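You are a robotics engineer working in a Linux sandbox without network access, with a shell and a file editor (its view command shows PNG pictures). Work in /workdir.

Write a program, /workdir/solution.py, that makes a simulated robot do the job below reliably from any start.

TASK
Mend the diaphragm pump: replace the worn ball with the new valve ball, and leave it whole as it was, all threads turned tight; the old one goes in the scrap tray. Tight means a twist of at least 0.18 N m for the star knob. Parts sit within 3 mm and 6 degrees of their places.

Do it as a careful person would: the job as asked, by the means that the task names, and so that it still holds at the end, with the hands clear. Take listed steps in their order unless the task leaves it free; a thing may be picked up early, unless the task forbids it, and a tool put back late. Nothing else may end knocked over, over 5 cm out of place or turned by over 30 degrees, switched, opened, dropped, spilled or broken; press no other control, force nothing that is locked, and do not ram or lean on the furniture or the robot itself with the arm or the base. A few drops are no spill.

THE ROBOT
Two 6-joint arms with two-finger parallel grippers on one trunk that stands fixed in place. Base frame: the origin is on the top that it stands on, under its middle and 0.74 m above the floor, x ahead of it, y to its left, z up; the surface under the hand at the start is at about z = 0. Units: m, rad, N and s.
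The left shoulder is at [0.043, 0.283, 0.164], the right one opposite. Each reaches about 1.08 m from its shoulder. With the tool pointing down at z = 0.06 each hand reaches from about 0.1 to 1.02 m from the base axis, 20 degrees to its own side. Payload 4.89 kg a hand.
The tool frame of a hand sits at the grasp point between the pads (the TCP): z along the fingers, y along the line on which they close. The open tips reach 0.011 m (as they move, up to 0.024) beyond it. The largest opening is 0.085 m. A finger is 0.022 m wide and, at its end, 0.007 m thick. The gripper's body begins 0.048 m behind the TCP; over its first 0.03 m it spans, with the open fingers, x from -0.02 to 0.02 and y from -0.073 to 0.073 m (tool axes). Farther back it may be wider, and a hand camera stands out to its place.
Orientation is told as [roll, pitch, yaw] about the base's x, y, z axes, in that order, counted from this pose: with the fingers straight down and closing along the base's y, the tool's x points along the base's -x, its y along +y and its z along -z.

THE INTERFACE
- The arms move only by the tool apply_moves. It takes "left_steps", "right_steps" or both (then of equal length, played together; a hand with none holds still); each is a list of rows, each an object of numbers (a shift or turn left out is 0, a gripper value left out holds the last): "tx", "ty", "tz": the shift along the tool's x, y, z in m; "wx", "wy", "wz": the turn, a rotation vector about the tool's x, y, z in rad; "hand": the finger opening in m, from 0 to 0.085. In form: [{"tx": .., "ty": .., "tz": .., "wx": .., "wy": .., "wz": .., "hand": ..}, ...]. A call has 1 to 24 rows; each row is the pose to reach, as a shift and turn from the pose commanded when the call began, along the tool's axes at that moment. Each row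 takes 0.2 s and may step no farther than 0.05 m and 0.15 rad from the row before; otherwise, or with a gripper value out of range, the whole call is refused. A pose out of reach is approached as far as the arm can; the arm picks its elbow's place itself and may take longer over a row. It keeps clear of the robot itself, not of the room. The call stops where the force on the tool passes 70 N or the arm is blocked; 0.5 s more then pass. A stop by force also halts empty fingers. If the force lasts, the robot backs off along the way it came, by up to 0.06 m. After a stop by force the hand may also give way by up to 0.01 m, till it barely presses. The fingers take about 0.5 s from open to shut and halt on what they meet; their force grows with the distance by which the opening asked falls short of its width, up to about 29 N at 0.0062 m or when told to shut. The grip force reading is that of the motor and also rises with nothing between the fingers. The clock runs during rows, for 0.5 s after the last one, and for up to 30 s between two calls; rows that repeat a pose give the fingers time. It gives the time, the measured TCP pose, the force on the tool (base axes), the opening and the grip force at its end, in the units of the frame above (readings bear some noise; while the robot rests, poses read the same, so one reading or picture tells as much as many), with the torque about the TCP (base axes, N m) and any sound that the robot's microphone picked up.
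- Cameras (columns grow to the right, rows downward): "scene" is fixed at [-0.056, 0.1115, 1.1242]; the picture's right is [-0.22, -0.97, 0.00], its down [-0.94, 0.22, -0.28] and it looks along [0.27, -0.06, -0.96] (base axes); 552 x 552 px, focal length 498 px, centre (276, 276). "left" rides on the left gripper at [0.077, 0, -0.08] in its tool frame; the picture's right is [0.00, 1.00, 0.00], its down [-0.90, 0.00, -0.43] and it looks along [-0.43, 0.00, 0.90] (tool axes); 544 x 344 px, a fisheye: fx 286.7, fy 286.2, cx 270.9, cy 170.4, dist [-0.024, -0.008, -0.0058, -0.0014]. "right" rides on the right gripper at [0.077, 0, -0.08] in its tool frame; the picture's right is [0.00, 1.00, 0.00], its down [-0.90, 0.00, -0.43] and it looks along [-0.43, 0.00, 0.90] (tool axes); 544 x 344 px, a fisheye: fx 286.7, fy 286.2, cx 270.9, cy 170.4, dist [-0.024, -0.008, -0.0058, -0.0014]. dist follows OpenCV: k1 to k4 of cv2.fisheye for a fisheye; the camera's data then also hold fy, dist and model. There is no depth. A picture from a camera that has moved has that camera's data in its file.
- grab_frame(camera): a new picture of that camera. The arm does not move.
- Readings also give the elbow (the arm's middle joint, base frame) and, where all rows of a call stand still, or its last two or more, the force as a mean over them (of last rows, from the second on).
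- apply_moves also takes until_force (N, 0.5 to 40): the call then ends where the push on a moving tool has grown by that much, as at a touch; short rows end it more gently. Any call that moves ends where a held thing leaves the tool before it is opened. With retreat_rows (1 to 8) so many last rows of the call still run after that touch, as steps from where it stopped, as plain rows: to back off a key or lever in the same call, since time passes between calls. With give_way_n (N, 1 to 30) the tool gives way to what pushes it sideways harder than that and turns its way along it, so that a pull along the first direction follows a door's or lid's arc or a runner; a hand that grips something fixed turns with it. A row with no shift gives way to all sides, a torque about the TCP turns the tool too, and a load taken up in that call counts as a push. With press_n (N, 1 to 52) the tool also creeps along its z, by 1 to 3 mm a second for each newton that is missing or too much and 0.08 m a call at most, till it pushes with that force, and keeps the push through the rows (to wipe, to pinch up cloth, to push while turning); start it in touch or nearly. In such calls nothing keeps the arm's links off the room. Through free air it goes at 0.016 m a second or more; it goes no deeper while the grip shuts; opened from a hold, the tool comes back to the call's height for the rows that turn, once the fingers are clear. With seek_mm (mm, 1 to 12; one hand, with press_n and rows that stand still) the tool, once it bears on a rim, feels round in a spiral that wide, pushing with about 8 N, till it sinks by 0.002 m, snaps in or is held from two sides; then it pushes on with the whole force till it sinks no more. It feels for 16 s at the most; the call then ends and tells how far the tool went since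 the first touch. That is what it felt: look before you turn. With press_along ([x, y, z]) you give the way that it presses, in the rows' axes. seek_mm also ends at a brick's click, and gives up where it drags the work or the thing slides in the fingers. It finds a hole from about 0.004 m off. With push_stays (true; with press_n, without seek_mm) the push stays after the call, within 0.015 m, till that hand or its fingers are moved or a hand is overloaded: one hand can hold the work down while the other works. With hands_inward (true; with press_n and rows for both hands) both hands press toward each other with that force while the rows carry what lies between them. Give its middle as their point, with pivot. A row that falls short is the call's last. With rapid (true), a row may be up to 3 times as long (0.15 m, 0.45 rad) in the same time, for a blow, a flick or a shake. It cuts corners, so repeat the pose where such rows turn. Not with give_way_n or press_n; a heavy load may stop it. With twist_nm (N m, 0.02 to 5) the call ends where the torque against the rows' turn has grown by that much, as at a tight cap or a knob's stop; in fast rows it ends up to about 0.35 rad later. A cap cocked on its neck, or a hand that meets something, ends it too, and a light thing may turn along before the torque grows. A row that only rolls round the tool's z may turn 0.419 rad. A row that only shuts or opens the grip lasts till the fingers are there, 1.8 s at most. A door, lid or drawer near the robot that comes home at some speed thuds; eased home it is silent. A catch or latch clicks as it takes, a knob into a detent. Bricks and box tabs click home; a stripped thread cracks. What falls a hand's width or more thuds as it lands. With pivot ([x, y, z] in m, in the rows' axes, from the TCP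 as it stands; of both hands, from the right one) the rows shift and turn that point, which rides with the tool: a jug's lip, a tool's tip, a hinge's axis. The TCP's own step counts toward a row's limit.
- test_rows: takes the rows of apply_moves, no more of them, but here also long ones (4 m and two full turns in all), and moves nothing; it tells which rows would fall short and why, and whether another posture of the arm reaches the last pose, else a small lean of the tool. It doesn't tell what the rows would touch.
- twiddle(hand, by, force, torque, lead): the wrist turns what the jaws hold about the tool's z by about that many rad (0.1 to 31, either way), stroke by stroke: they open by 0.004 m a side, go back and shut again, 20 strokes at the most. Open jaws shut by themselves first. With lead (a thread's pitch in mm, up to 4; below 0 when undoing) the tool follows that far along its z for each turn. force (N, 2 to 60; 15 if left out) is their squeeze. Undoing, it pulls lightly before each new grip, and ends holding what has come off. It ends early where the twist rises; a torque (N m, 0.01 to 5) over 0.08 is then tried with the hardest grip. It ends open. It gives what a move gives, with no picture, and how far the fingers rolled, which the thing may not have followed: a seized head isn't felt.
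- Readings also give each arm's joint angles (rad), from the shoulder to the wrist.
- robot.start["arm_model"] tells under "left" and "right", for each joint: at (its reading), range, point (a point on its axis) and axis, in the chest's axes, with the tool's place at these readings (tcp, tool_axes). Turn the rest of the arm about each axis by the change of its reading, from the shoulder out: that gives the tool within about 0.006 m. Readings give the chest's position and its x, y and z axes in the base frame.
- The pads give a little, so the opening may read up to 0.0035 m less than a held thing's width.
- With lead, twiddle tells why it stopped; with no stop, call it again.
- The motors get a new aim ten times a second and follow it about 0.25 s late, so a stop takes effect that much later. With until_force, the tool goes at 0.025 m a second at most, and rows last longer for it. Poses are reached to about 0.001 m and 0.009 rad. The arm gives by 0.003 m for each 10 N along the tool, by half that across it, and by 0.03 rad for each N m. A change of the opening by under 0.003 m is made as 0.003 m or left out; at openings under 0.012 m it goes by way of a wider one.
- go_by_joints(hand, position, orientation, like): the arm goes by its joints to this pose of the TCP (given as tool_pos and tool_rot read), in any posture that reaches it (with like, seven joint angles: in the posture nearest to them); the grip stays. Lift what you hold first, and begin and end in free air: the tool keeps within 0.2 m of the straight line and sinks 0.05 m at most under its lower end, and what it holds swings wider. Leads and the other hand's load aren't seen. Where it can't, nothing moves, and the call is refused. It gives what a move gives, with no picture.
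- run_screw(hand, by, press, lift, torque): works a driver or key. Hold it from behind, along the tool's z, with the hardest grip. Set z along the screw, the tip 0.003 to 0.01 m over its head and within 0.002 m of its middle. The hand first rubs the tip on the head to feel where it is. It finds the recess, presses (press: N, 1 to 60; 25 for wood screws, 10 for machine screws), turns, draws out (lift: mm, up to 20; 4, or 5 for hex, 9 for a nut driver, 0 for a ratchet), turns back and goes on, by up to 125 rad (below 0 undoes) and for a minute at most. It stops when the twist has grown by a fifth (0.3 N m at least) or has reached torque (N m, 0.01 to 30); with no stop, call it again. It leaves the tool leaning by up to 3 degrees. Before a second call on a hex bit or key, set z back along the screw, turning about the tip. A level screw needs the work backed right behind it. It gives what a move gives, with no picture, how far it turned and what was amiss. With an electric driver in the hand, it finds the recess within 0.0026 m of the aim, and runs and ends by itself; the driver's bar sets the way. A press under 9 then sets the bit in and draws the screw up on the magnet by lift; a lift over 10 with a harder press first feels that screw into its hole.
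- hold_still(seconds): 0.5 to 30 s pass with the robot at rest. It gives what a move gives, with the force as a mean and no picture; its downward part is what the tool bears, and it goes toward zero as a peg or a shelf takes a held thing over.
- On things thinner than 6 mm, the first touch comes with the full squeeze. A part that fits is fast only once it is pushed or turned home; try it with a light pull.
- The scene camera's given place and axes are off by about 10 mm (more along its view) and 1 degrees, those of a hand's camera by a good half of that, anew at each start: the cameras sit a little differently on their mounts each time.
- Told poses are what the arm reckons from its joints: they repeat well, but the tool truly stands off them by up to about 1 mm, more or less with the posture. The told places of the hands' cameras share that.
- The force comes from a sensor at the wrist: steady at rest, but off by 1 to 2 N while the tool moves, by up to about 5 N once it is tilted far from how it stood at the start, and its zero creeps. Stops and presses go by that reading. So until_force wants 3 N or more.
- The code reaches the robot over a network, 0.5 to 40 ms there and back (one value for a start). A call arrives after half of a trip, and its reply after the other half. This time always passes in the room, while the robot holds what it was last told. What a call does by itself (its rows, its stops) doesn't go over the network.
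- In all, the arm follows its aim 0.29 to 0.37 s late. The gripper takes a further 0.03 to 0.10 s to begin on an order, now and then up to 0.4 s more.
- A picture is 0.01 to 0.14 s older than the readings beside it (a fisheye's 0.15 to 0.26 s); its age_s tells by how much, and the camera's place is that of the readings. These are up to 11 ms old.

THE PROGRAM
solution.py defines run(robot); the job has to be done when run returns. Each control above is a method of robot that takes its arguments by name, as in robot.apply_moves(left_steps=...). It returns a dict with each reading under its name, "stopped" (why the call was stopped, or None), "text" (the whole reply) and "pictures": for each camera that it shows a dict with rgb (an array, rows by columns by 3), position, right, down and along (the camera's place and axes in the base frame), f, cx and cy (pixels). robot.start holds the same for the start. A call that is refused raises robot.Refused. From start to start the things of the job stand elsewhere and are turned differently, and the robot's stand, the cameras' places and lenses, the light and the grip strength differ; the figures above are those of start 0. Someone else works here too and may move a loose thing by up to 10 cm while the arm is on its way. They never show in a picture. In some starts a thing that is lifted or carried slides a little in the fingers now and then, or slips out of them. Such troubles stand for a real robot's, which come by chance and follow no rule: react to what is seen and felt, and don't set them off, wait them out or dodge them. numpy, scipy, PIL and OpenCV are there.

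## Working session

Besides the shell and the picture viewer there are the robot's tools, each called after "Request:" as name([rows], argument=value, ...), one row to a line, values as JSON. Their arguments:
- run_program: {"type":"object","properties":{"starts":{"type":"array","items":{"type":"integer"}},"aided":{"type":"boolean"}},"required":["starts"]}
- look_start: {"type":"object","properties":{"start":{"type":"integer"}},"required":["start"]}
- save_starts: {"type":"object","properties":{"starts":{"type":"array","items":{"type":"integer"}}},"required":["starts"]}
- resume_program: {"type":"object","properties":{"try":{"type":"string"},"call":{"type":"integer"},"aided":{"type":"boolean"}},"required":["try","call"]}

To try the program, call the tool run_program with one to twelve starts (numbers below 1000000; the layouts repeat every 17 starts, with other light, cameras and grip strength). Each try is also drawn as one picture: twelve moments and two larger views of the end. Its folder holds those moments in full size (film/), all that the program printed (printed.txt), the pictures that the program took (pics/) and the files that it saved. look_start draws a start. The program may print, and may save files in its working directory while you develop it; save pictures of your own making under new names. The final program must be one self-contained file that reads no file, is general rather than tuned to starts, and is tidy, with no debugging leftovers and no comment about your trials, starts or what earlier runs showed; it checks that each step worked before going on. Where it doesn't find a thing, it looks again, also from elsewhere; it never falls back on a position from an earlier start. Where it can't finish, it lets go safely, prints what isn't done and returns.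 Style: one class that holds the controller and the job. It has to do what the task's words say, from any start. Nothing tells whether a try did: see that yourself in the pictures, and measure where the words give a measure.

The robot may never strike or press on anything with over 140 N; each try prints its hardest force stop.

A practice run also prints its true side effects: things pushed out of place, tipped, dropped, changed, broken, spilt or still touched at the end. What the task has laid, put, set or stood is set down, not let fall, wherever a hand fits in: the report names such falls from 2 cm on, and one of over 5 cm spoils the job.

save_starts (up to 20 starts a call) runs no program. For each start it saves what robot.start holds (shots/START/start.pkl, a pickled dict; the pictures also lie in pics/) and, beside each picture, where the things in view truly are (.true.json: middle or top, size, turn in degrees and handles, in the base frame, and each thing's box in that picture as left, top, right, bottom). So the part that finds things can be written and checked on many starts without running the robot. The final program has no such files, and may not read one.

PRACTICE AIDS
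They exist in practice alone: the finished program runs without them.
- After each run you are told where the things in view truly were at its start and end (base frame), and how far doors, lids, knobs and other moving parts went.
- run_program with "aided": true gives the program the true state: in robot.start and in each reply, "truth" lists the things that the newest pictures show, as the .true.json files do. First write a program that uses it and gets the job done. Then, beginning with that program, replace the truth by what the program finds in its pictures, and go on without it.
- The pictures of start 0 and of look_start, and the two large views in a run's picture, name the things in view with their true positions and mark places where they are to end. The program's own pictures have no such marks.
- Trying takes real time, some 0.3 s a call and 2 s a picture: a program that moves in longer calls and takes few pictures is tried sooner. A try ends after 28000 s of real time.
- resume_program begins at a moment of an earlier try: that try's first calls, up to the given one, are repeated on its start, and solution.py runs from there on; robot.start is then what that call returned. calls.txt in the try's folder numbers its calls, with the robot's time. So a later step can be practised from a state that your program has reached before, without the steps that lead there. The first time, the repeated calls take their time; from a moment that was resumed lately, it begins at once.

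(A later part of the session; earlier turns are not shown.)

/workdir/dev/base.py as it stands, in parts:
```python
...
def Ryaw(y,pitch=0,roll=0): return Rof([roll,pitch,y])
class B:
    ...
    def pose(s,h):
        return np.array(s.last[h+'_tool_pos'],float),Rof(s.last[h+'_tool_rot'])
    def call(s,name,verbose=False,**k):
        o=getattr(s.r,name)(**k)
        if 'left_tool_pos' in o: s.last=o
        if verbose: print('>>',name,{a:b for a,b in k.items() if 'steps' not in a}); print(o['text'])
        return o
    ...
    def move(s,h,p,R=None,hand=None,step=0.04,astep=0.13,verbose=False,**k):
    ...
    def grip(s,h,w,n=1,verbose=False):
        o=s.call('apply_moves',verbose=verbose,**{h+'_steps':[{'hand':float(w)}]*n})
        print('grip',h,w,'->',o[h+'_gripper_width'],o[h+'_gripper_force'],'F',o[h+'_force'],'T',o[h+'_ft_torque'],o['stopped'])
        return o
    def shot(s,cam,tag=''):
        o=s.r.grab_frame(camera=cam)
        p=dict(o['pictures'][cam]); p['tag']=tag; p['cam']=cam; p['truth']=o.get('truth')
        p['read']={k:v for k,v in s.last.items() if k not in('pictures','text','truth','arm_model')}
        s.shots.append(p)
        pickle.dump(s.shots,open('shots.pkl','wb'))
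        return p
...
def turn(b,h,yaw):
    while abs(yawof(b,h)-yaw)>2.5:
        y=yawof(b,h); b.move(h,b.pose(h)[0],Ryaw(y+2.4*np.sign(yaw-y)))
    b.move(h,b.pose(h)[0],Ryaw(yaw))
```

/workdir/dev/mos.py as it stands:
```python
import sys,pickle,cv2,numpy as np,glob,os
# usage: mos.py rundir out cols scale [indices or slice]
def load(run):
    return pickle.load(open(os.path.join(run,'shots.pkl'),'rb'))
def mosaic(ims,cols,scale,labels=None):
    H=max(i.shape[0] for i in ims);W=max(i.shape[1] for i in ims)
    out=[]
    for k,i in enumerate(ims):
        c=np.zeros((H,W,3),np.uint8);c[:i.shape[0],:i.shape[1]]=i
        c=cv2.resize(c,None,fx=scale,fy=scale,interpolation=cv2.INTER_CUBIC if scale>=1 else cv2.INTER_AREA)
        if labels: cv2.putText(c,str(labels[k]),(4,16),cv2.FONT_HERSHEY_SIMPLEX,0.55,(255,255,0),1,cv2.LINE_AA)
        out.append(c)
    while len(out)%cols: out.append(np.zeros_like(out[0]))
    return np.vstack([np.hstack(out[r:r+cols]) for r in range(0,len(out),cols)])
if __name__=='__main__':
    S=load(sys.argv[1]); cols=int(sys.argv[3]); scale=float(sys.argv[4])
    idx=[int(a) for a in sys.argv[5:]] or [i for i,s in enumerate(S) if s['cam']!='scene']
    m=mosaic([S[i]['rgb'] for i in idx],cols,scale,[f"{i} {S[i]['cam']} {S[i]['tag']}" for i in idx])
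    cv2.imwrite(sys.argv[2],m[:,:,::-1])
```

```bash
cd /workdir; cut -c1-330 runs/006_start0/printed.txt | grep -v -E "T star" | sed 's/left_//g; s/ q \[.*\] t / t /'; python3 dev/mos.py runs/006_start0 v/a.png 4 0.75
```

```text
move right [ 0.1646 -0.0472  0.2397] err [ 0.   0.1 -0.4] [-0.11 -0.    0.18] stop None F [0.1, -0.2, -0.5] w 0.0336 t 379.6
move right [ 0.28 -0.09  0.24] err [ 0.6 -0.3 -0.1] [-0.    0.11  0.11] stop None F [-0.2, -0.4, 0.1] w 0.0336 t 381.8
move right [ 0.28  -0.09   0.045] err [ 0.2  0.7 -0.1] [0. 0. 0.] stop None F [-0.2, -0.6, 0.0] w 0.0336 t 383.4
move right [ 0.28  -0.09   0.015] err [ 0.   0.6 15.4] [0. 0. 0.] stop stopped in row 12 (right hand): the force on the tool changed by as much as was asked; the commanded pose now lies on the row's line, as far along as the tool got F [0.2, -0.4, 1.3] w 0.0336 t 386.4
grip right 0.05 -> 0.0499 0.0 F [0.2, -0.4, 0.8] T [0.06, 0.0, 0.01] None
move right [ 0.28 -0.09  0.1 ] err [-0.2 -0.5  0.2] [ 0.12 -0.11 -0.11] stop None F [-0.1, -0.8, 0.0] w 0.0499 t 388.6
move right [ 0.28 -0.2   0.3 ] err [ 0.1  0.3 -0.3] [0.   0.   0.11] stop None F [-0.2, 0.0, -0.2] w 0.0499 t 390.5
move left [0.165 0.05  0.3  ] err [-0.3  0.1 -0.2] [ 0.29 -0.29 -0.24] stop None F [0.3, 0.4, -0.2] w 0.0552 t 393.8
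move left [0.165 0.05  0.22 ] err [ 0.1 -0.1  0.1] [-0.12  0.4   0.27] stop None F [0.6, 0.4, 0.6] w 0.0552 t 394.9
move left [0.165 0.05  0.178] err [ 0.  -0.6  0. ] [-0.29 -0.11 -0.18] stop None F [0.2, 0.5, 0.3] w 0.0552 t 396.0
grip left 0.0 -> 0.0296 28.8 F [-0.2, 1.0, 0.7] T [-0.06, 0.04, 0.02] None
    T valve ball [0.023, -0.101, 0.013] [0.025, 0.025, 0.025] yaw 16.0 tilt 0 [0.0, 0.025]
    T outlet manifold [0.165, 0.05, 0.149] [0.22, 0.042, 0.054] yaw -90.0 tilt 0 [0.122, 0.176]
move left [0.165 0.05  0.183] err [ 0.   0.  -1.3] [ 0.   -0.11  0.1 ] stop None F [-0.6, -3.3, -4.9] w 0.0296 t 398.9
clock: 400.4 | tool_pos: [0.165, 0.05, 0.1817] | tool_rot: [0.002, 0.0, -1.569] | force: [-0.6, -3.3, -4.9] | mean force: [-0.64, -3.43, -4.88] | ft_torque: [-0.09, 0.06, -0.13] | gripper_width: 0.0296 | gripper_force: 29.0 | joint angles: [0.939, -0.239, 0.0, 2.211, 1.974, 1.573, -0.628] 
    T valve ball [0.023, -0.101, 0.013] [0.025, 0.025, 0.025] yaw 16.0 tilt 0 [0.0, 0.025]
    T outlet manifold [0.165, 0.051, 0.153] [0.22, 0.042, 0.054] yaw -90.0 tilt 0 [0.125, 0.18]
move left [0.165 0.05  0.2  ] err [0.1 0.1 1.2] [0.23 0.17 0.22] stop None F [0.7, 0.2, -3.5] w 0.0296 t 402.2
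clock: 403.7 | tool_pos: [0.1651, 0.0501, 0.2013] | tool_rot: [-0.003, 0.004, -1.567] | force: [0.6, 0.5, -3.7] | mean force: [0.59, 0.22, -3.74] | ft_torque: [-0.13, 0.04, -0.03] | gripper_width: 0.0296 | gripper_force: 29.4 | joint angles: [0.937, -0.257, 0.0, 2.168, 1.906, 1.569, -0.63]
    T valve ball [0.023, -0.101, 0.013] [0.025, 0.025, 0.025] yaw 16.0 tilt 0 [0.0, 0.025]
    T outlet manifold [0.165, 0.051, 0.172] [0.22, 0.042, 0.054] yaw -90.0 tilt 0 [0.145, 0.2]
move left [0.165 0.05  0.24 ] err [-0.2  0.4  0.2] [ 0.23 -0.11 -0.13] stop None F [0.1, 0.7, -3.7] w 0.0296 t 406.4
clock: 407.9 | tool_pos: [0.1648, 0.0503, 0.2401] | tool_rot: [0.002, 0.004, -1.573] | force: [0.2, 0.4, -3.7] | mean force: [0.03, 0.56, -3.71] | ft_torque: [-0.06, 0.01, -0.01] | gripper_width: 0.0296 | gripper_force: 29.0 | joint angles: [0.941, -0.288, 0.0, 2.089, 1.799, 1.574, -0.634]
    T valve ball [0.023, -0.101, 0.013] [0.025, 0.025, 0.025] yaw 16.0 tilt 0 [0.0, 0.025]
    T outlet manifold [0.165, 0.051, 0.211] [0.22, 0.042, 0.054] yaw -90.0 tilt 0 [0.184, 0.238]
move left [0.3  0.2  0.24] err [ 0.2 -0.1 -0.8] [ 0.23 -0.   -0.13] stop None F [-0.4, 0.1, -3.4] w 0.0296 t 409.8
move left [0.32 0.26 0.07] err [-0.1 -1.6 -0.6] [-0.23 -0.11 -0.13] stop None F [0.0, 0.5, -2.5] w 0.0296 t 411.6
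move left [0.32 0.26 0.05] err [-0.1 -0.3  6.4] [ 0.    0.11 -0.  ] stop stopped in row 12 (left hand): the force on the tool changed by as much as was asked; the commanded pose now lies on the row's line, as far along as the tool got F [0.4, 0.5, -1.9] w 0.0296 t 414.5
grip left 0.055 -> 0.0557 0.1 F [0.3, 0.3, 0.2] T [-0.06, 0.03, 0.02] None
    T valve ball [0.023, -0.101, 0.013] [0.025, 0.025, 0.025] yaw 16.0 tilt 0 [0.0, 0.025]
    T outlet manifold [0.32, 0.26, 0.027] [0.22, 0.042, 0.054] yaw -90.0 tilt 0 [0.0, 0.054]
move left [0.32 0.26 0.12] err [ 0.3  0.3 -0.1] [-0.23 -0.11 -0.13] stop None F [-0.2, 0.0, -0.4] w 0.0557 t 416.7
move left [0.32 0.26 0.25] err [0.  0.4 0. ] [-0.17  0.06  0.5 ] stop None F [0.1, 0.7, -0.1] w 0.0557 t 418.3
move left [0.165 0.05  0.26 ] err [-0.5 -0.1 -0.9] [ 0.23  0.11 -0.  ] stop None F [0.2, 0.8, 0.1] w 0.0557 t 421.6
    T valve ball [0.165, 0.1, 0.133] [0.025, 0.025, 0.025] yaw -90.0 tilt 0 [0.12, 0.145]
    T valve ball [0.023, -0.101, 0.013] [0.025, 0.025, 0.025] yaw 16.0 tilt 0 [0.0, 0.025]
    T outlet manifold [0.32, 0.26, 0.027] [0.22, 0.042, 0.054] yaw -90.0 tilt 0 [0.0, 0.054]
    T worn ball [0.165, 0.0, 0.133] [0.025, 0.025, 0.025] yaw -90.0 tilt 0 [0.12, 0.145]
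move left [0.165 0.05  0.2  ] err [-0.5 -0.1  0.2] [ 0.23  0.23 -0.06] stop None F [0.4, 0.4, 0.5] w 0.0557 t 422.7
move left [0.165 0.102 0.19 ] err [ 0.9  0.3 -0.2] [-0.17 -0.29 -0.12] stop None F [0.1, 0.0, 0.4] w 0.0557 t 423.8
move left [ 0.165 -0.002  0.19 ] err [-0.7  0.   0.2] [ 0.    0.23 -0.11] stop None F [0.3, 0.4, 0.0] w 0.0557 t 425.1
move left [ 0.165 -0.002  0.25 ] err [ 0.2  0.  -0.3] [-0.29 -0.29 -0.12] stop None F [0.3, 0.5, 0.0] w 0.0557 t 426.3
move left [0.165 0.05  0.25 ] err [-0.4 -0.2  0.5] [0.11 0.   0.27] stop None F [0.3, 0.0, 0.3] w 0.0557 t 429.6
move left [0.165 0.05  0.21 ] err [-0.2 -0.1  0. ] [ 0.11  0.12 -0.05] stop None F [0.4, 1.0, 0.9] w 0.0557 t 432.7
    T valve ball [0.165, 0.1, 0.133] [0.025, 0.025, 0.025] yaw -90.0 tilt 0 [0.12, 0.145]
    T valve ball [0.023, -0.101, 0.013] [0.025, 0.025, 0.025] yaw 16.0 tilt 0 [0.0, 0.025]
    T outlet manifold [0.32, 0.26, 0.027] [0.22, 0.042, 0.054] yaw -90.0 tilt 0 [0.0, 0.054]
    T worn ball [0.165, 0.0, 0.133] [0.025, 0.025, 0.025] yaw -90.0 tilt 0 [0.12, 0.145]
```

View /workdir/v/a.png

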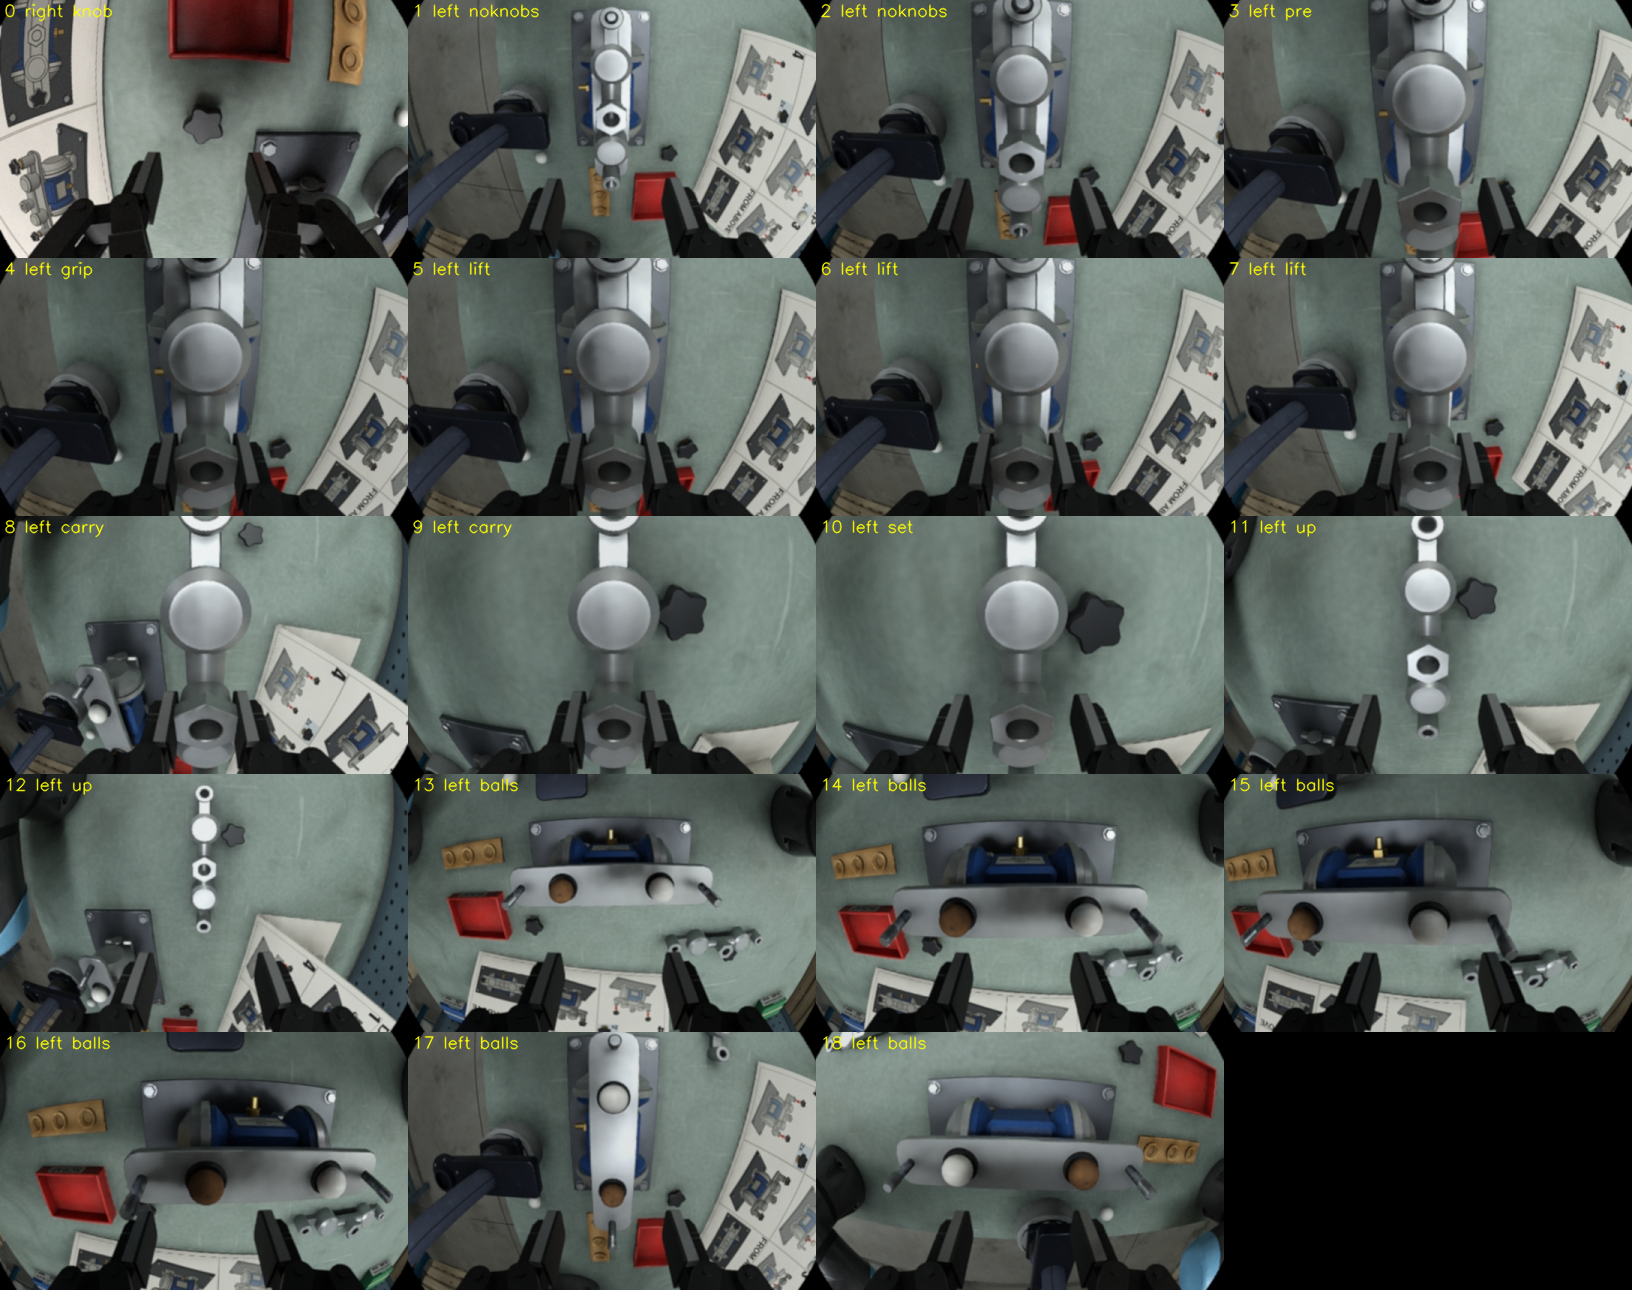

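```bash
cd /workdir; tail -3 runs/006_start0/calls.txt; python3 -c "
import sys; sys.path.insert(0,'dev')
from cam import *; from mos import *
S=load('runs/006_start0')
a=cv2.resize(S[16]['rgb'][135:260,150:540],None,fx=3.6,fy=3.6,interpolation=cv2.INTER_CUBIC)
b=cv2.resize(S[18]['rgb'][125:250,80:470],None,fx=3.6,fy=3.6,interpolation=cv2.INTER_CUBIC)
m=np.vstack([a,b]); m=(255*(m/255.)**0.7).astype(np.uint8)
cv2.imwrite('v/a.png',m[:,:,::-1])
"
```

```text
154 432.7 s apply_moves
155 432.7 s grab_frame
156 432.8 s grab_frame
```

View /workdir/v/a.png

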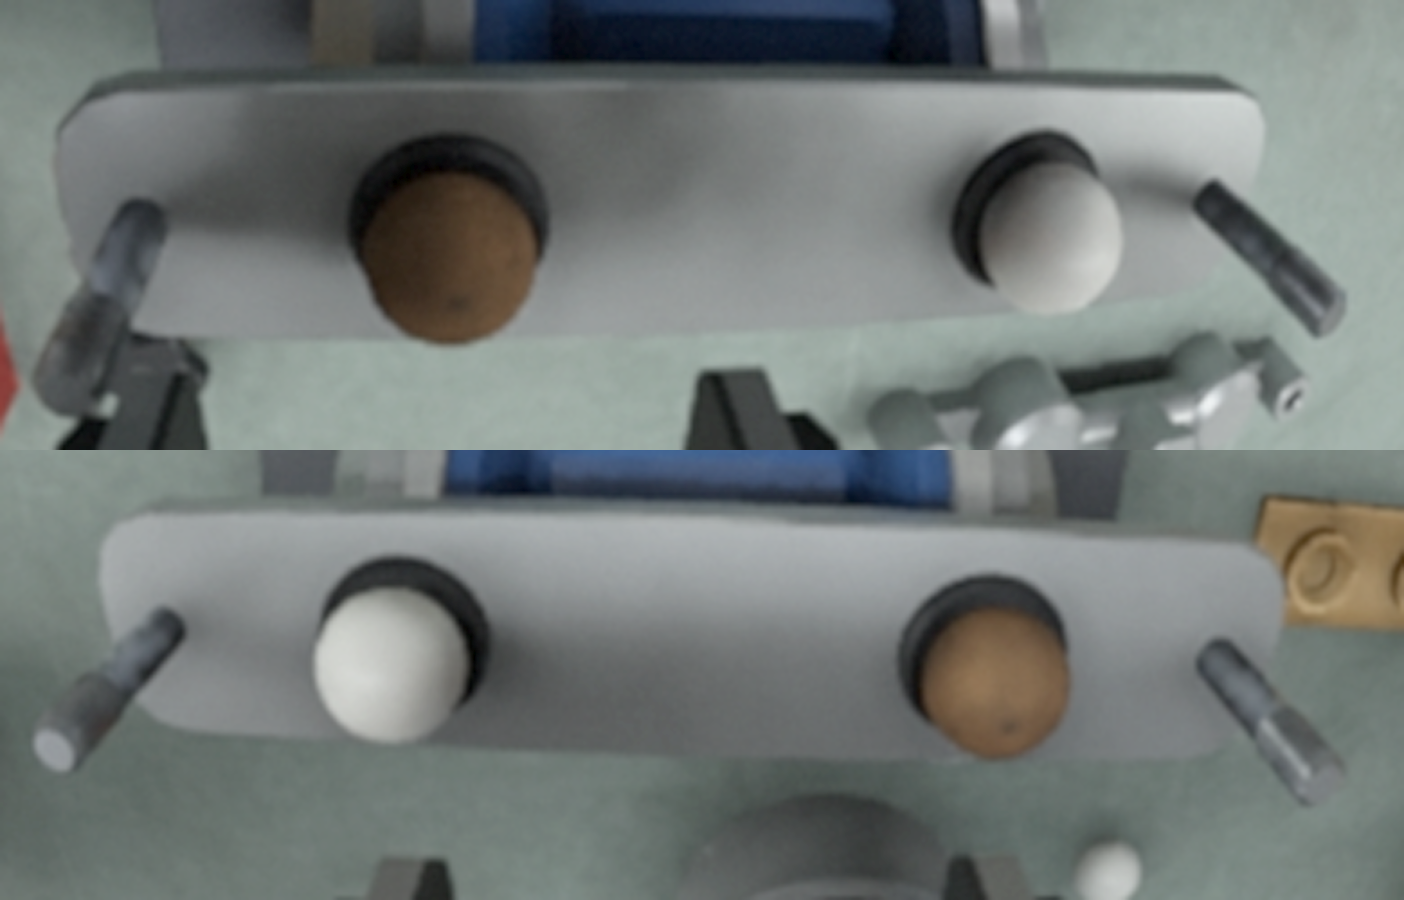

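```bash
cd /workdir; cat > dev/e6.py <<'EOF'
def find(p,name,near):
    c=[t for t in p['truth'] if t['name']==name]
    return min(c,key=lambda t:np.hypot(t['centre'][0]-near[0],t['centre'][1]-near[1]))
def show(p,name,near):
    t=find(p,name,near); print('    T',name,t['centre'],'yaw',t['yaw'],'tilt',t['tilt'],t['foot_top_z'])
def run(robot):
    b=B(robot); h='left'
    b.call('hold_still',seconds=0.5)
    b.move(h,[0.3,0.26,0.3],Ryaw(-np.pi/2))
    h='right'; R=Ryaw(np.pi/2)
    b.move(h,[0.165,0.0,0.21],R,hand=0.045); b.shot(h,'worn')
    b.move(h,[0.165,0.0,0.152],R); b.shot(h,'worn')
    b.grip(h,0.0); show(b.shot(h,'worn held'),'worn ball',(0,0))
    b.move(h,[0.165,0.0,0.21],R); show(b.shot(h,'worn lifted'),'worn ball',(0,0))
    b.move(h,[0.26,-0.21,0.21],R); b.shot(h,'over tray');b.move(h,[0.26,-0.21,0.045],R)
    b.move(h,[0.26,-0.21,0.03],R,step=0.0015,until_force=3); b.grip(h,0.04); show(b.shot(h,'in tray'),'worn ball',(0,0))
    b.move(h,[0.26,-0.21,0.15],R); show(b.shot(h,'in tray'),'worn ball',(0,0))
    b.move(h,[0.06,-0.14,0.2],R); b.shot(h,'to ball')
    b.move(h,[0.023,-0.101,0.1],R); b.shot(h,'over ball')
    b.move(h,[0.023,-0.101,0.028],R); b.shot(h,'at ball')
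    b.grip(h,0.0); show(b.shot(h,'held'),'valve ball',(0,-0.1))
    b.move(h,[0.023,-0.101,0.1],R); b.move(h,[0.06,-0.12,0.22],R); b.move(h,[0.165,0.0,0.21],R); show(b.shot(h,'held'),'valve ball',(0.16,0))
    b.move(h,[0.165,0.0,0.16],R); b.move(h,[0.165,0.0,0.14],R,step=0.0015,until_force=3);  show(b.shot(h,'seat'),'valve ball',(0.16,0))
    b.grip(h,0.04); b.move(h,[0.165,0.0,0.21],R); show(b.shot(h,'seated'),'valve ball',(0.16,0))
    b.move(h,[0.28,-0.15,0.25],R)
    h='left'; R=Ryaw(-np.pi/2)
    b.move(h,[0.32,0.26,0.12],R,hand=0.05); b.move(h,[0.32,0.26,0.056],R); b.grip(h,0.0)
    b.move(h,[0.32,0.26,0.24],R); b.move(h,[0.165,0.05,0.24],R); show(b.shot(h,'man'),'outlet manifold',(0,0))
    b.move(h,[0.165,0.05,0.227],R); b.move(h,[0.165,0.05,0.20],R,step=0.002,until_force=6); show(b.shot(h,'man'),'outlet manifold',(0,0))
    b.move(h,[0.165,0.05,0.172],R,step=0.002,until_force=6); show(b.shot(h,'man'),'outlet manifold',(0,0))
    b.grip(h,0.05); b.move(h,[0.165,0.05,0.25],R); p=b.shot(h,'man'); show(p,'outlet manifold',(0,0))
    b.move(h,[0.36,0.30,0.2],Ryaw(0)); b.move(h,[0.36,0.30,0.1],Ryaw(0)); p=b.shot(h,'knob'); show(p,'star knob',(0.36,0.3))
    b.move(h,[0.36,0.30,0.029],Ryaw(0)); b.grip(h,0.0); p=b.shot(h,'knob'); show(p,'star knob',(0.36,0.3))
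    b.move(h,[0.36,0.30,0.21],Ryaw(0)); b.move(h,[0.165,0.148,0.21],Ryaw(0)); p=b.shot(h,'knob'); show(p,'star knob',(0.16,0.15))
EOF
cat dev/base.py dev/e6.py > solution.py
```

```text
(no output)
```

Request:
resume_program(try="runs/006_start0", call=154, aided=true)

```text
start 0: the program ran to its end; ended at 498 s after 60 calls; force stops 0; side effects: dp knob0 is still touched; picture: runs/007_start0/film.png
truly, at the start (base frame, m): valve ball middle [0.023, -0.101, 0.013], turned 16.0 degrees; outlet manifold middle [0.165, 0.05, 0.149], turned -90.0 degrees; star knob middle [0.165, 0.147, 0.167], turned -90.0 degrees; star knob middle [0.165, -0.049, 0.167], turned -90.0 degrees; scrap tray top [0.26, -0.21, 0.004], turned -90.0 degrees; leaflet middle [0.478, -0.053, 0.133], turned -97.0 degrees
truly, at the end (base frame, m): outlet manifold middle [0.165, 0.05, 0.149], turned -90.0 degrees; star knob middle [0.164, 0.148, 0.192], turned -179.0 degrees; star knob middle [0.279, -0.09, 0.011], turned 73.0 degrees; worn ball middle [0.26, -0.21, 0.017], turned -90.0 degrees; scrap tray top [0.26, -0.21, 0.004], turned -90.0 degrees; scrap tray middle [0.26, -0.21, 0.014], turned -90.0 degrees; leaflet middle [0.478, -0.053, 0.133], turned -97.0 degrees; ball rest middle [0.14, -0.205, 0.006], turned -90.0 degrees
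 -1.478] t 474.0
move left [0.165 0.05  0.24 ] err [-0.5 -0.2 -1.2] [ 0.11 -0.23 -0.07] stop None F [0.5, 1.0, -2.8] w 0.0296 q [0.942, -0.288, 0.0, 2.093, 1.805, 1.574, -0.63] t 476.1
    T outlet manifold [0.165, 0.05, 0.211] yaw -90.0 tilt 0 [0.183, 0.238]
move left [0.165 0.05  0.227] err [1.1 0.3 0.2] [ 0.    0.23 -0.01] stop None F [0.2, 0.4, -2.6] w 0.0296 q [0.934, -0.279, 0.0, 2.117, 1.834, 1.567, -0.639] t 477.0
move left [0.165 0.05  0.2  ] err [ 0.1  0.1 -0.2] [ 0.11  0.23 -0.07] stop None F [-0.3, 0.5, -2.3] w 0.0296 q [0.937, -0.257, 0.0, 2.173, 1.913, 1.569, -0.635] t 480.5
    T outlet manifold [0.165, 0.05, 0.172] yaw -90.0 tilt 0 [0.144, 0.199]
move left [0.165 0.05  0.172] err [-0.1  0.2  5.2] [-0.   -0.29 -0.13] stop stopped in row 14 (left hand): the force on the tool changed by as much as was asked; the commanded pose now lies on the row's line, as far along as the tool got F [0.1, 0.1, -1.9] w 0.0296 q [0.941, -0.234, 0.0, 2.22, 1.99, 1.574, -0.632] t 484.0
    T outlet manifold [0.165, 0.05, 0.149] yaw -90.0 tilt 0 [0.122, 0.176]
grip left 0.05 -> 0.0504 0.0 F [0.1, 0.6, 0.4] T [-0.1, 0.02, 0.02] None
move left [0.165 0.05  0.25 ] err [ 0.3 -0.2  0.1] [-0.11 -0.29 -0.13] stop None F [-0.2, 0.4, 0.0] w 0.0504 q [0.941, -0.297, 0.0, 2.07, 1.777, 1.574, -0.63] t 486.2
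    T outlet manifold [0.165, 0.05, 0.149] yaw -90.0 tilt 0 [0.122, 0.176]
move left [0.36 0.3  0.2 ] err [-1.8  1.8 -0.4] [0.29 0.46 0.29] stop None F [0.1, -0.1, 0.0] w 0.0504 q [-0.049, -0.447, 0.0, 2.288, 1.834, 1.576, -0.044] t 489.6
move left [0.36 0.3  0.1 ] err [ 0.  -1.4  0.5] [-0.23  0.11  0.29] stop None F [-0.1, 0.1, 0.5] w 0.0504 q [-0.045, -0.297, 0.0, 2.487, 2.189, 1.567, -0.04] t 490.8
    T star knob [0.36, 0.301, 0.011] yaw -179.0 tilt 0 [0.0, 0.022]
move left [0.36  0.3   0.029] err [ 0.6  0.5 -0.1] [ 0.23 -0.11 -0.11] stop None F [0.6, 0.7, 0.5] w 0.0504 q [-0.045, -0.087, 0.0, 2.599, 2.513, 1.574, -0.047] t 492.0
grip left 0.0 -> 0.0344 28.8 F [-0.2, 0.4, 0.5] T [-0.07, -0.04, 0.0] None
    T star knob [0.36, 0.301, 0.011] yaw -179.0 tilt 0 [0.0, 0.022]
move left [0.36 0.3  0.21] err [-0.6  0.7  0. ] [-0.11 -0.11 -0.11] stop None F [0.2, 0.4, -0.7] w 0.0344 q [-0.051, -0.459, 0.0, 2.269, 1.812, 1.569, -0.052] t 495.4
move left [0.165 0.148 0.21 ] err [-1.   0.3 -0.6] [-0.11 -0.11 -0.11] stop None F [0.2, 0.4, -0.1] w 0.0344 q [0.726, -0.565, 0.0, 2.32, 1.758, 1.571, 0.724] t 497.6
    T star knob [0.164, 0.148, 0.192] yaw -179.0 tilt 0 [0.181, 0.203]
```

```bash
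cd /workdir; cut -c1-330 runs/007_start0/printed.txt | sed 's/left_//g; s/ q \[.*\] t / t /; s/the force on the tool changed.*as the tool got/TOUCH/; s/stop None//'; tail -2 runs/007_start0/calls.txt; python3 dev/mos.py runs/007_start0 v/a.png 4 0.7
```

```text
move left [0.3  0.26 0.3 ] err [ 0.6 -0.1 -1.7] [-0.4   0.06 -0.13]  F [0.1, 0.2, 0.3] w 0.0557 t 436.9
move right [0.165 0.    0.21 ] err [-0.2  0.3 -0.5] [-0.29  0.11  0.3 ]  F [0.0, -0.6, 0.1] w 0.0448 t 438.9
move right [0.165 0.    0.152] err [ 0.1 -0.3  0.3] [ 0.29 -0.   -0.22]  F [0.3, -0.2, 0.4] w 0.0448 t 440.1
grip right 0.0 -> 0.0248 29.0 F [0.0, -0.1, 0.6] T [0.03, -0.03, 0.03] None
    T worn ball [0.165, 0.0, 0.133] yaw -90.0 tilt 0 [0.12, 0.145]
move right [0.165 0.    0.21 ] err [0.3 0.4 0.2] [ 0.    0.   -0.22]  F [0.5, -0.6, -0.5] w 0.0248 t 442.5
    T worn ball [0.165, 0.0, 0.19] yaw -90.0 tilt 0 [0.178, 0.203]
move right [ 0.26 -0.21  0.21] err [-0.1 -0.2  0. ] [ 0.   -0.17  0.07]  F [0.1, 0.0, 0.6] w 0.0248 t 444.4
move right [ 0.26  -0.21   0.045] err [-0.5  0.3  0.3] [ 0.   -0.29  0.3 ]  F [-0.1, -0.1, 0.1] w 0.0248 t 446.1
move right [ 0.26 -0.21  0.03] err [0.5 0.2 6.1] [-0.11 -0.11 -0.27] stop stopped in row 9 (right hand): TOUCH F [0.2, -0.3, 0.9] w 0.0248 t 448.4
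grip right 0.04 -> 0.0403 0.1 F [0.0, -0.5, 0.5] T [0.09, -0.01, 0.01] None
    T worn ball [0.26, -0.21, 0.017] yaw -90.0 tilt 1 [0.004, 0.029]
move right [ 0.26 -0.21  0.15] err [-0.7  0.3 -0.1] [ 0.23 -0.34  0.24]  F [0.2, -0.4, -0.2] w 0.0403 t 450.8
    T worn ball [0.26, -0.21, 0.017] yaw -90.0 tilt 1 [0.004, 0.029]
move right [ 0.06 -0.14  0.2 ] err [0.2 0.1 0. ] [-0.4  -0.11 -0.22]  F [0.2, -0.3, 0.2] w 0.0403 t 452.8
move right [ 0.023 -0.101  0.1  ] err [-0.2  0.7  0.6] [-0.    0.29  0.13]  F [0.3, -0.5, 0.7] w 0.0403 t 454.2
move right [ 0.023 -0.101  0.028] err [-0.1 -0.2  0.7] [ 0.11  0.17 -0.1 ]  F [0.3, 0.1, 0.5] w 0.0403 t 455.4
grip right 0.0 -> 0.0248 28.8 F [0.4, 0.0, 0.8] T [0.05, 0.01, 0.03] None
    T valve ball [0.023, -0.101, 0.013] yaw 16.0 tilt 1 [0.0, 0.025]
move right [ 0.023 -0.101  0.1  ] err [ 0.1  0.4 -1. ] [ 0.   -0.17  0.3 ]  F [-0.1, 0.0, -1.0] w 0.0248 t 457.7
move right [ 0.06 -0.12  0.22] err [-0.1  0.1  0.2] [-0.11  0.   -0.22]  F [-0.3, -0.2, -0.5] w 0.0248 t 459.1
move right [0.165 0.    0.21 ] err [-0.1  0.4 -0.4] [-0.23  0.   -0.22]  F [0.2, -0.4, -0.3] w 0.0248 t 460.6
    T valve ball [0.165, 0.001, 0.193] yaw 16.0 tilt 1 [0.18, 0.206]
move right [0.165 0.    0.16 ] err [-0.5 -0.3  0.5] [ 0.29 -0.11  0.24]  F [-0.2, -0.5, 0.5] w 0.0248 t 461.8
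move right [0.165 0.    0.14 ] err [ 0.5 -0.4 10.5] [0.17 0.   0.24] stop stopped in row 10 (right hand): TOUCH F [-0.1, -0.6, 1.0] w 0.0248 t 464.2
    T valve ball [0.165, 0.0, 0.134] yaw 17.0 tilt 0 [0.122, 0.147]
grip right 0.04 -> 0.04 0.0 F [0.1, -0.6, 0.6] T [0.11, 0.0, 0.04] None
move right [0.165 0.    0.21 ] err [-0.1  0.3  0.6] [-0.23  0.12 -0.28]  F [0.0, 0.0, -0.3] w 0.04 t 466.4
    T valve ball [0.165, 0.0, 0.133] yaw 17.0 tilt 4 [0.119, 0.146]
move right [ 0.28 -0.15  0.25] err [ 0.1  0.6 -0.8] [0.11 0.11 0.18]  F [0.0, 0.2, 0.3] w 0.04 t 468.2
move left [0.32 0.26 0.12] err [-0.2  0.6  0.7] [-0.29  0.17 -0.18]  F [0.3, 0.4, 0.5] w 0.0504 t 469.9
move left [0.32  0.26  0.056] err [ 0.   0.  -0.5] [0.29 0.   0.33]  F [0.3, 0.4, 0.9] w 0.0504 t 471.0
grip left 0.0 -> 0.0296 29.1 F [-0.2, 0.5, 0.8] T [-0.13, 0.03, -0.03] None
move left [0.32 0.26 0.24] err [-0.5  0.3 -0.1] [-0.23  0.   -0.01]  F [0.4, 0.3, -3.1] w 0.0296 t 474.0
move left [0.165 0.05  0.24 ] err [-0.5 -0.2 -1.2] [ 0.11 -0.23 -0.07]  F [0.5, 1.0, -2.8] w 0.0296 t 476.1
    T outlet manifold [0.165, 0.05, 0.211] yaw -90.0 tilt 0 [0.183, 0.238]
move left [0.165 0.05  0.227] err [1.1 0.3 0.2] [ 0.    0.23 -0.01]  F [0.2, 0.4, -2.6] w 0.0296 t 477.0
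move left [0.165 0.05  0.2  ] err [ 0.1  0.1 -0.2] [ 0.11  0.23 -0.07]  F [-0.3, 0.5, -2.3] w 0.0296 t 480.5
    T outlet manifold [0.165, 0.05, 0.172] yaw -90.0 tilt 0 [0.144, 0.199]
move left [0.165 0.05  0.172] err [-0.1  0.2  5.2] [-0.   -0.29 -0.13] stop stopped in row 14 (left hand): TOUCH F [0.1, 0.1, -1.9] w 0.0296 t 484.0
    T outlet manifold [0.165, 0.05, 0.149] yaw -90.0 tilt 0 [0.122, 0.176]
grip left 0.05 -> 0.0504 0.0 F [0.1, 0.6, 0.4] T [-0.1, 0.02, 0.02] None
move left [0.165 0.05  0.25 ] err [ 0.3 -0.2  0.1] [-0.11 -0.29 -0.13]  F [-0.2, 0.4, 0.0] w 0.0504 t 486.2
    T outlet manifold [0.165, 0.05, 0.149] yaw -90.0 tilt 0 [0.122, 0.176]
move left [0.36 0.3  0.2 ] err [-1.8  1.8 -0.4] [0.29 0.46 0.29]  F [0.1, -0.1, 0.0] w 0.0504 t 489.6
move left [0.36 0.3  0.1 ] err [ 0.  -1.4  0.5] [-0.23  0.11  0.29]  F [-0.1, 0.1, 0.5] w 0.0504 t 490.8
    T star knob [0.36, 0.301, 0.011] yaw -179.0 tilt 0 [0.0, 0.022]
move left [0.36  0.3   0.029] err [ 0.6  0.5 -0.1] [ 0.23 -0.11 -0.11]  F [0.6, 0.7, 0.5] w 0.0504 t 492.0
grip left 0.0 -> 0.0344 28.8 F [-0.2, 0.4, 0.5] T [-0.07, -0.04, 0.0] None
    T star knob [0.36, 0.301, 0.011] yaw -179.0 tilt 0 [0.0, 0.022]
move left [0.36 0.3  0.21] err [-0.6  0.7  0. ] [-0.11 -0.11 -0.11]  F [0.2, 0.4, -0.7] w 0.0344 t 495.4
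move left [0.165 0.148 0.21 ] err [-1.   0.3 -0.6] [-0.11 -0.11 -0.11]  F [0.2, 0.4, -0.1] w 0.0344 t 497.6
    T star knob [0.164, 0.148, 0.192] yaw -179.0 tilt 0 [0.181, 0.203]
213 497.6 s apply_moves
214 497.6 s grab_frame
```

View /workdir/v/a.png

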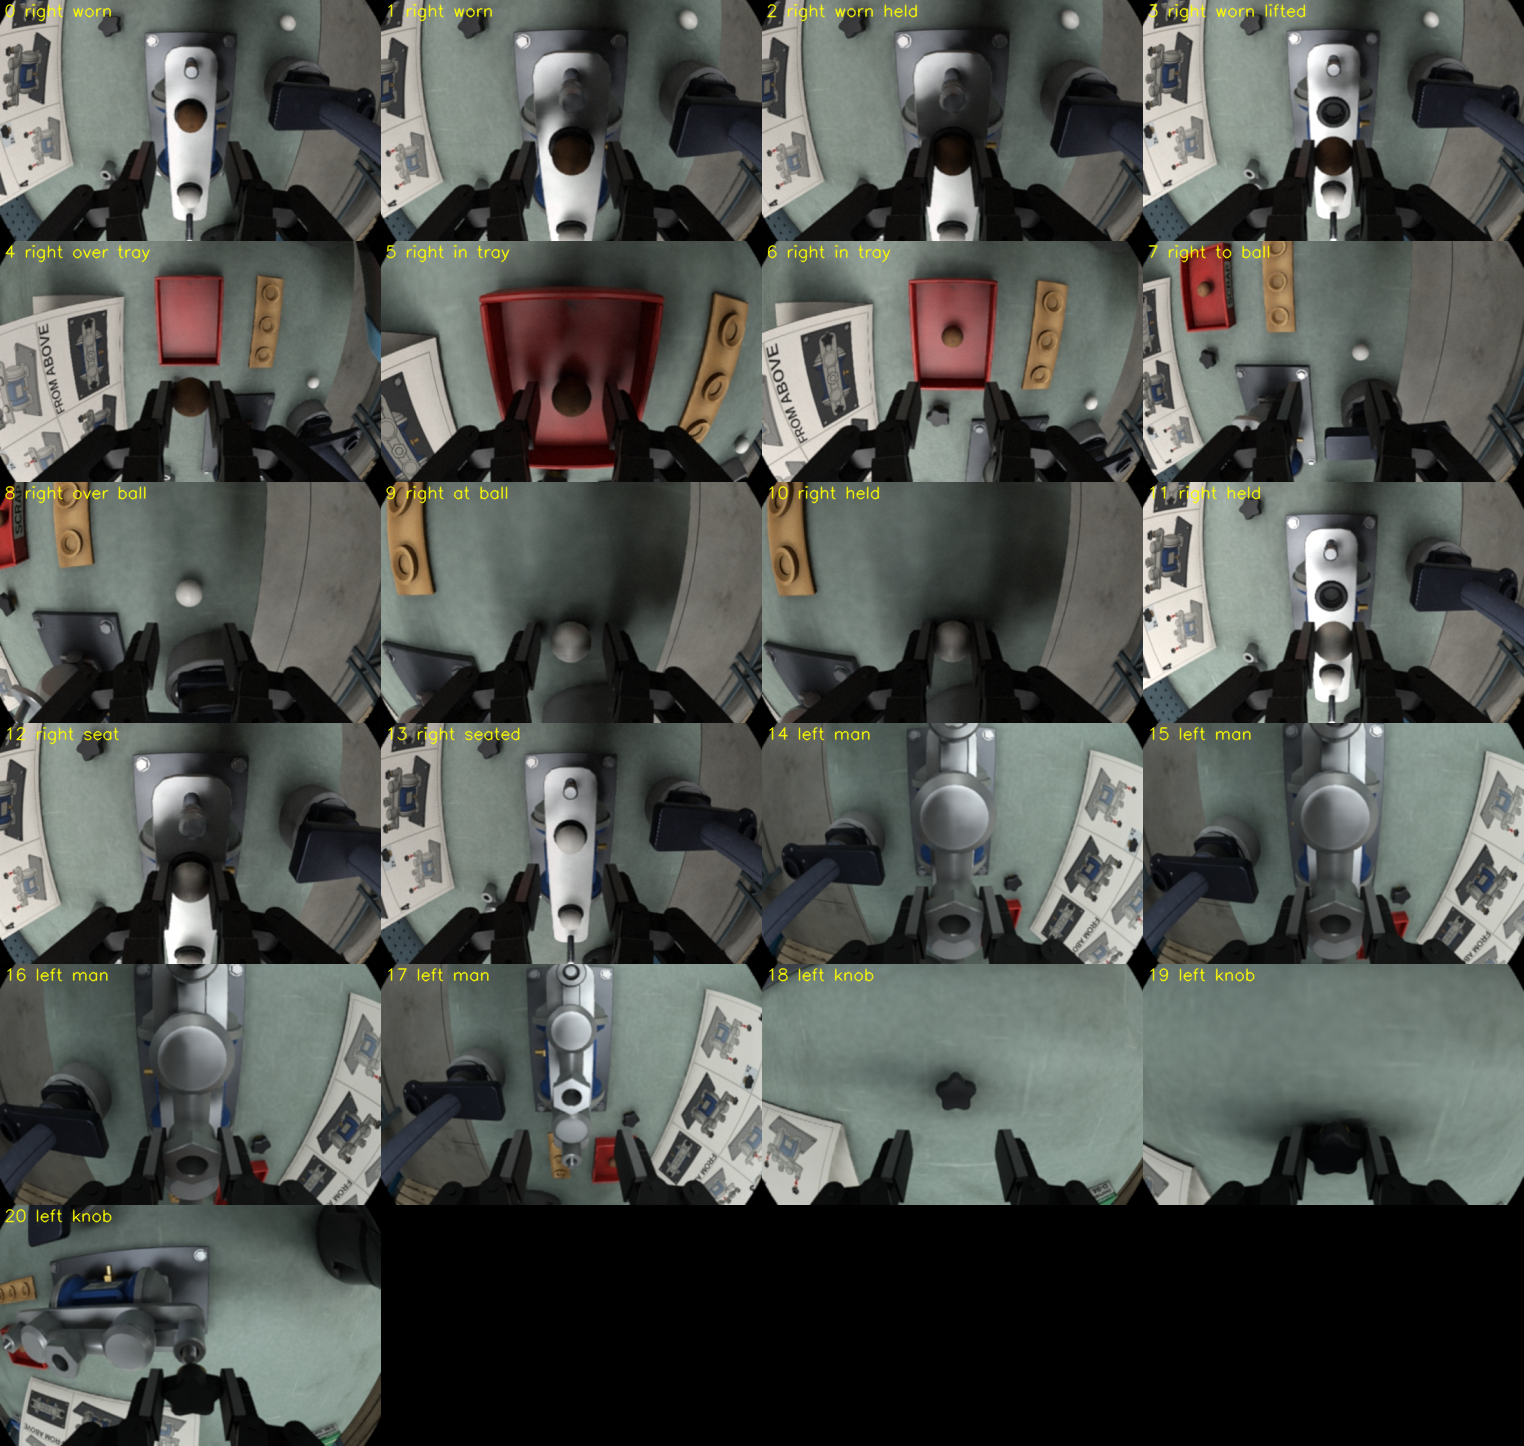

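```bash
cd /workdir; cat > dev/e7.py <<'EOF'
def find(p,name,near):
    c=[t for t in p['truth'] if t['name']==name]
    return min(c,key=lambda t:np.hypot(t['centre'][0]-near[0],t['centre'][1]-near[1]))
def show(p,name,near):
    t=find(p,name,near); print('    T',name,t['centre'],'yaw',t['yaw'],'tilt',t['tilt'],t['foot_top_z'])
def brief(o,h,tag):
    print(tag,o[h+'_tool_pos'],o[h+'_tool_rot'],'F',o[h+'_force'],'T',o[h+'_ft_torque'],'w',o[h+'_gripper_width'],o['stopped'],[ (k,v) for k,v in o.items() if not k.startswith(('left','right','chest','text','truth','pictures','stopped','stops so'))])
def run(robot):
    b=B(robot); h='left'
    b.call('hold_still',seconds=0.5)
    turn(b,h,1.9); R=Ryaw(1.9)
    S=np.array([0.165,0.148,0])
    for d in (0.004,0.003,0.002,0.001,0.0):
        b.move(h,S+[d,0,0.2],R); b.move(h,S+[d,0,0.2],R)
        b.move(h,S+[d,0,0.185],R,step=0.001,until_force=3)
        o=b.call('apply_moves',left_steps=[{}]*6,press_n=5); brief(o,h,'pressed %g'%d)
        show(b.shot(h,'d'),'star knob',S)
    for d in (0.002,0.0):
        b.move(h,S+[d,0,0.2],R)
        b.move(h,S+[d,0,0.185],R,step=0.001,until_force=3)
        for k in range(2):
            n=8; a=2.6
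            o=b.call('apply_moves',left_steps=[{'wz':a*(i+1)/n} for i in range(n)],press_n=4); brief(o,h,'turned %g'%d)
            show(b.shot(h,'d'),'star knob',S)
        p,Q=b.pose(h)
        o=b.move(h,p+[0,0,0.006],Q,step=0.001,until_force=5); show(b.shot(h,'pull'),'star knob',S)
        if o['stopped']: break
        b.move(h,p+[0,0,0.012],Q); turn(b,h,1.9)
    b.move(h,p,Q)
    for i in range(4):
        o=b.call('twiddle',hand=h,by=31.0,force=20,lead=1.5,torque=0.3); brief(o,h,'tw'); show(b.shot(h,'tw'),'star knob',S)
        if o['stopped']: break
    print(o['text'])
EOF
cat dev/base.py dev/e7.py > solution.py
```

```text
(no output)
```

Request:
resume_program(try="runs/007_start0", call=213, aided=true)

```text
start 0: the program ran to its end; ended at 585 s after 54 calls; force stops 2, the hardest at 98 N; side effects: none; picture: runs/008_start0/film.png
truly, at the start (base frame, m): valve ball middle [0.023, -0.101, 0.013], turned 16.0 degrees; outlet manifold middle [0.165, 0.05, 0.149], turned -90.0 degrees; star knob middle [0.165, 0.147, 0.167], turned -90.0 degrees; star knob middle [0.165, -0.049, 0.167], turned -90.0 degrees; scrap tray top [0.26, -0.21, 0.004], turned -90.0 degrees; leaflet middle [0.478, -0.053, 0.133], turned -97.0 degrees
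truly, at the end (base frame, m): valve ball middle [0.165, 0.1, 0.133], turned -90.0 degrees; valve ball middle [0.165, 0.0, 0.133], turned 2.0 degrees; outlet manifold middle [0.382, 0.253, 0.021], turned -84.0 degrees; star knob middle [0.522, 0.431, 0.011], turned -62.0 degrees; star knob middle [0.279, -0.09, 0.011], turned 73.0 degrees; worn ball middle [0.26, -0.21, 0.017], turned -90.0 degrees; scrap tray top [0.26, -0.21, 0.004], turned -90.0 degrees; scrap tray middle [0.26, -0.21, 0.014], turned -90.0 degrees; leaflet middle [0.478, -0.053, 0.133], turned -98.0 degrees; ball rest middle [0.14, -0.205, 0.006], turned -90.0 degrees
', 564.8)]
    T star knob [0.279, -0.09, 0.011] yaw 73.0 tilt 0 [0.0, 0.022]
turned 0 [0.1649, 0.148, 0.1888] [0.0, -0.004, 2.978] F [-0.6, 0.7, 4.3] T [0.0, 0.01, 0.02] w 0.0 None [('clock', 567.1)]
    T star knob [0.279, -0.09, 0.011] yaw 73.0 tilt 0 [0.0, 0.022]
move left [0.1649 0.148  0.1948] err [-0.3  0.  -1.6] [-0.07 -0.05  0.29] stop None F [0.5, 0.4, -0.2] w 0.0 q [0.723, -0.552, 0.0, 2.354, 1.803, 1.569, -2.578] t 569.3
    T star knob [0.279, -0.09, 0.011] yaw 73.0 tilt 0 [0.0, 0.022]
move left [0.1649 0.148  0.2008] err [ 0.4 -0.3  0.3] [-0.07 -0.1   0.29] stop None F [-0.2, 0.5, -0.3] w 0.0 q [0.723, -0.555, 0.0, 2.337, 1.78, 1.569, -2.578] t 570.2
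move left [0.1653 0.1477 0.2011] err [-0.3  0.1 -0.4] [-0.04 -0.32 -0.16] stop None F [-0.3, -0.4, -0.5] w 0.0 q [0.728, -0.557, 0.0, 2.339, 1.785, 1.574, -0.176] t 574.7
move left [0.165  0.1478 0.2007] err [ 0.4 -0.2 -0.1] [0.02 0.23 0.11] stop None F [-0.2, 0.3, -0.1] w 0.0 q [0.721, -0.553, 0.0, 2.337, 1.78, 1.567, 2.222] t 579.2
move left [0.1654 0.1476 0.2006] err [0.  0.1 0.1] [-0.07  0.22 -0.29] stop None F [0.2, 0.6, 0.1] w 0.0 q [0.721, -0.555, 0.0, 2.337, 1.78, 1.567, 2.615] t 580.6
move left [0.1649 0.148  0.1888] err [1.9 1.7 7.1] [ -0.37  -0.07 -35.69] stop None F [-0.1, -0.3, 0.4] w 0.0 q [0.71, -0.557, 0.0, 2.351, 1.792, 1.566, 3.065] t 582.3
tw [0.1668, 0.1497, 0.1959] [0.004, 0.0, 2.353] F [-0.2, -0.3, 0.8] T [0.01, -0.04, 0.0] w 0.0 the jaws are shut, and hold nothing [('clock', 584.5), ('fingers rolled', 0.0), ('strokes', 0)]
    T star knob [0.279, -0.09, 0.011] yaw 73.0 tilt 0 [0.0, 0.022]
clock: 584.5
left_tool_pos: [0.1668, 0.1497, 0.1959]
left_tool_rot: [0.004, 0.0, 2.353]
left_force: [-0.2, -0.3, 0.8]
left_mean force: [-0.2, -0.26, 0.66]
left_ft_torque: [0.01, -0.04, 0.0]
left_gripper_width: 0.0
left_gripper_force: 23.9
left_joint angles: [0.712, -0.557, 0.0, 2.351, 1.792, 1.567, 3.065]
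left_elbow: [-0.115, 0.561, 0.5251]
right_tool_pos: [0.2803, -0.1493, 0.2489]
right_tool_rot: [-0.002, -0.002, 1.576]
right_force: [0.1, 0.3, 0.1]
right_mean force: [0.16, 0.21, 0.14]
right_ft_torque: [-0.03, 0.0, 0.02]
right_gripper_width: 0.04
right_gripper_force: 0.0
right_joint angles: [0.494, -0.398, 0.0, 2.136, 1.74, 1.571, -1.082]
right_elbow: [-0.0879, -0.4919, 0.5561]
chest position: [0.0001, 0.0, 0.1638]
chest axes: [[1.0, 0.0, 0.0], [0.0, 1.0, 0.0], [0.0, 0.0, 1.0]]
stops so far: 3, the hardest at 98 N
fingers rolled: 0.0
strokes: 0
stopped: the jaws are shut, and hold nothing
```

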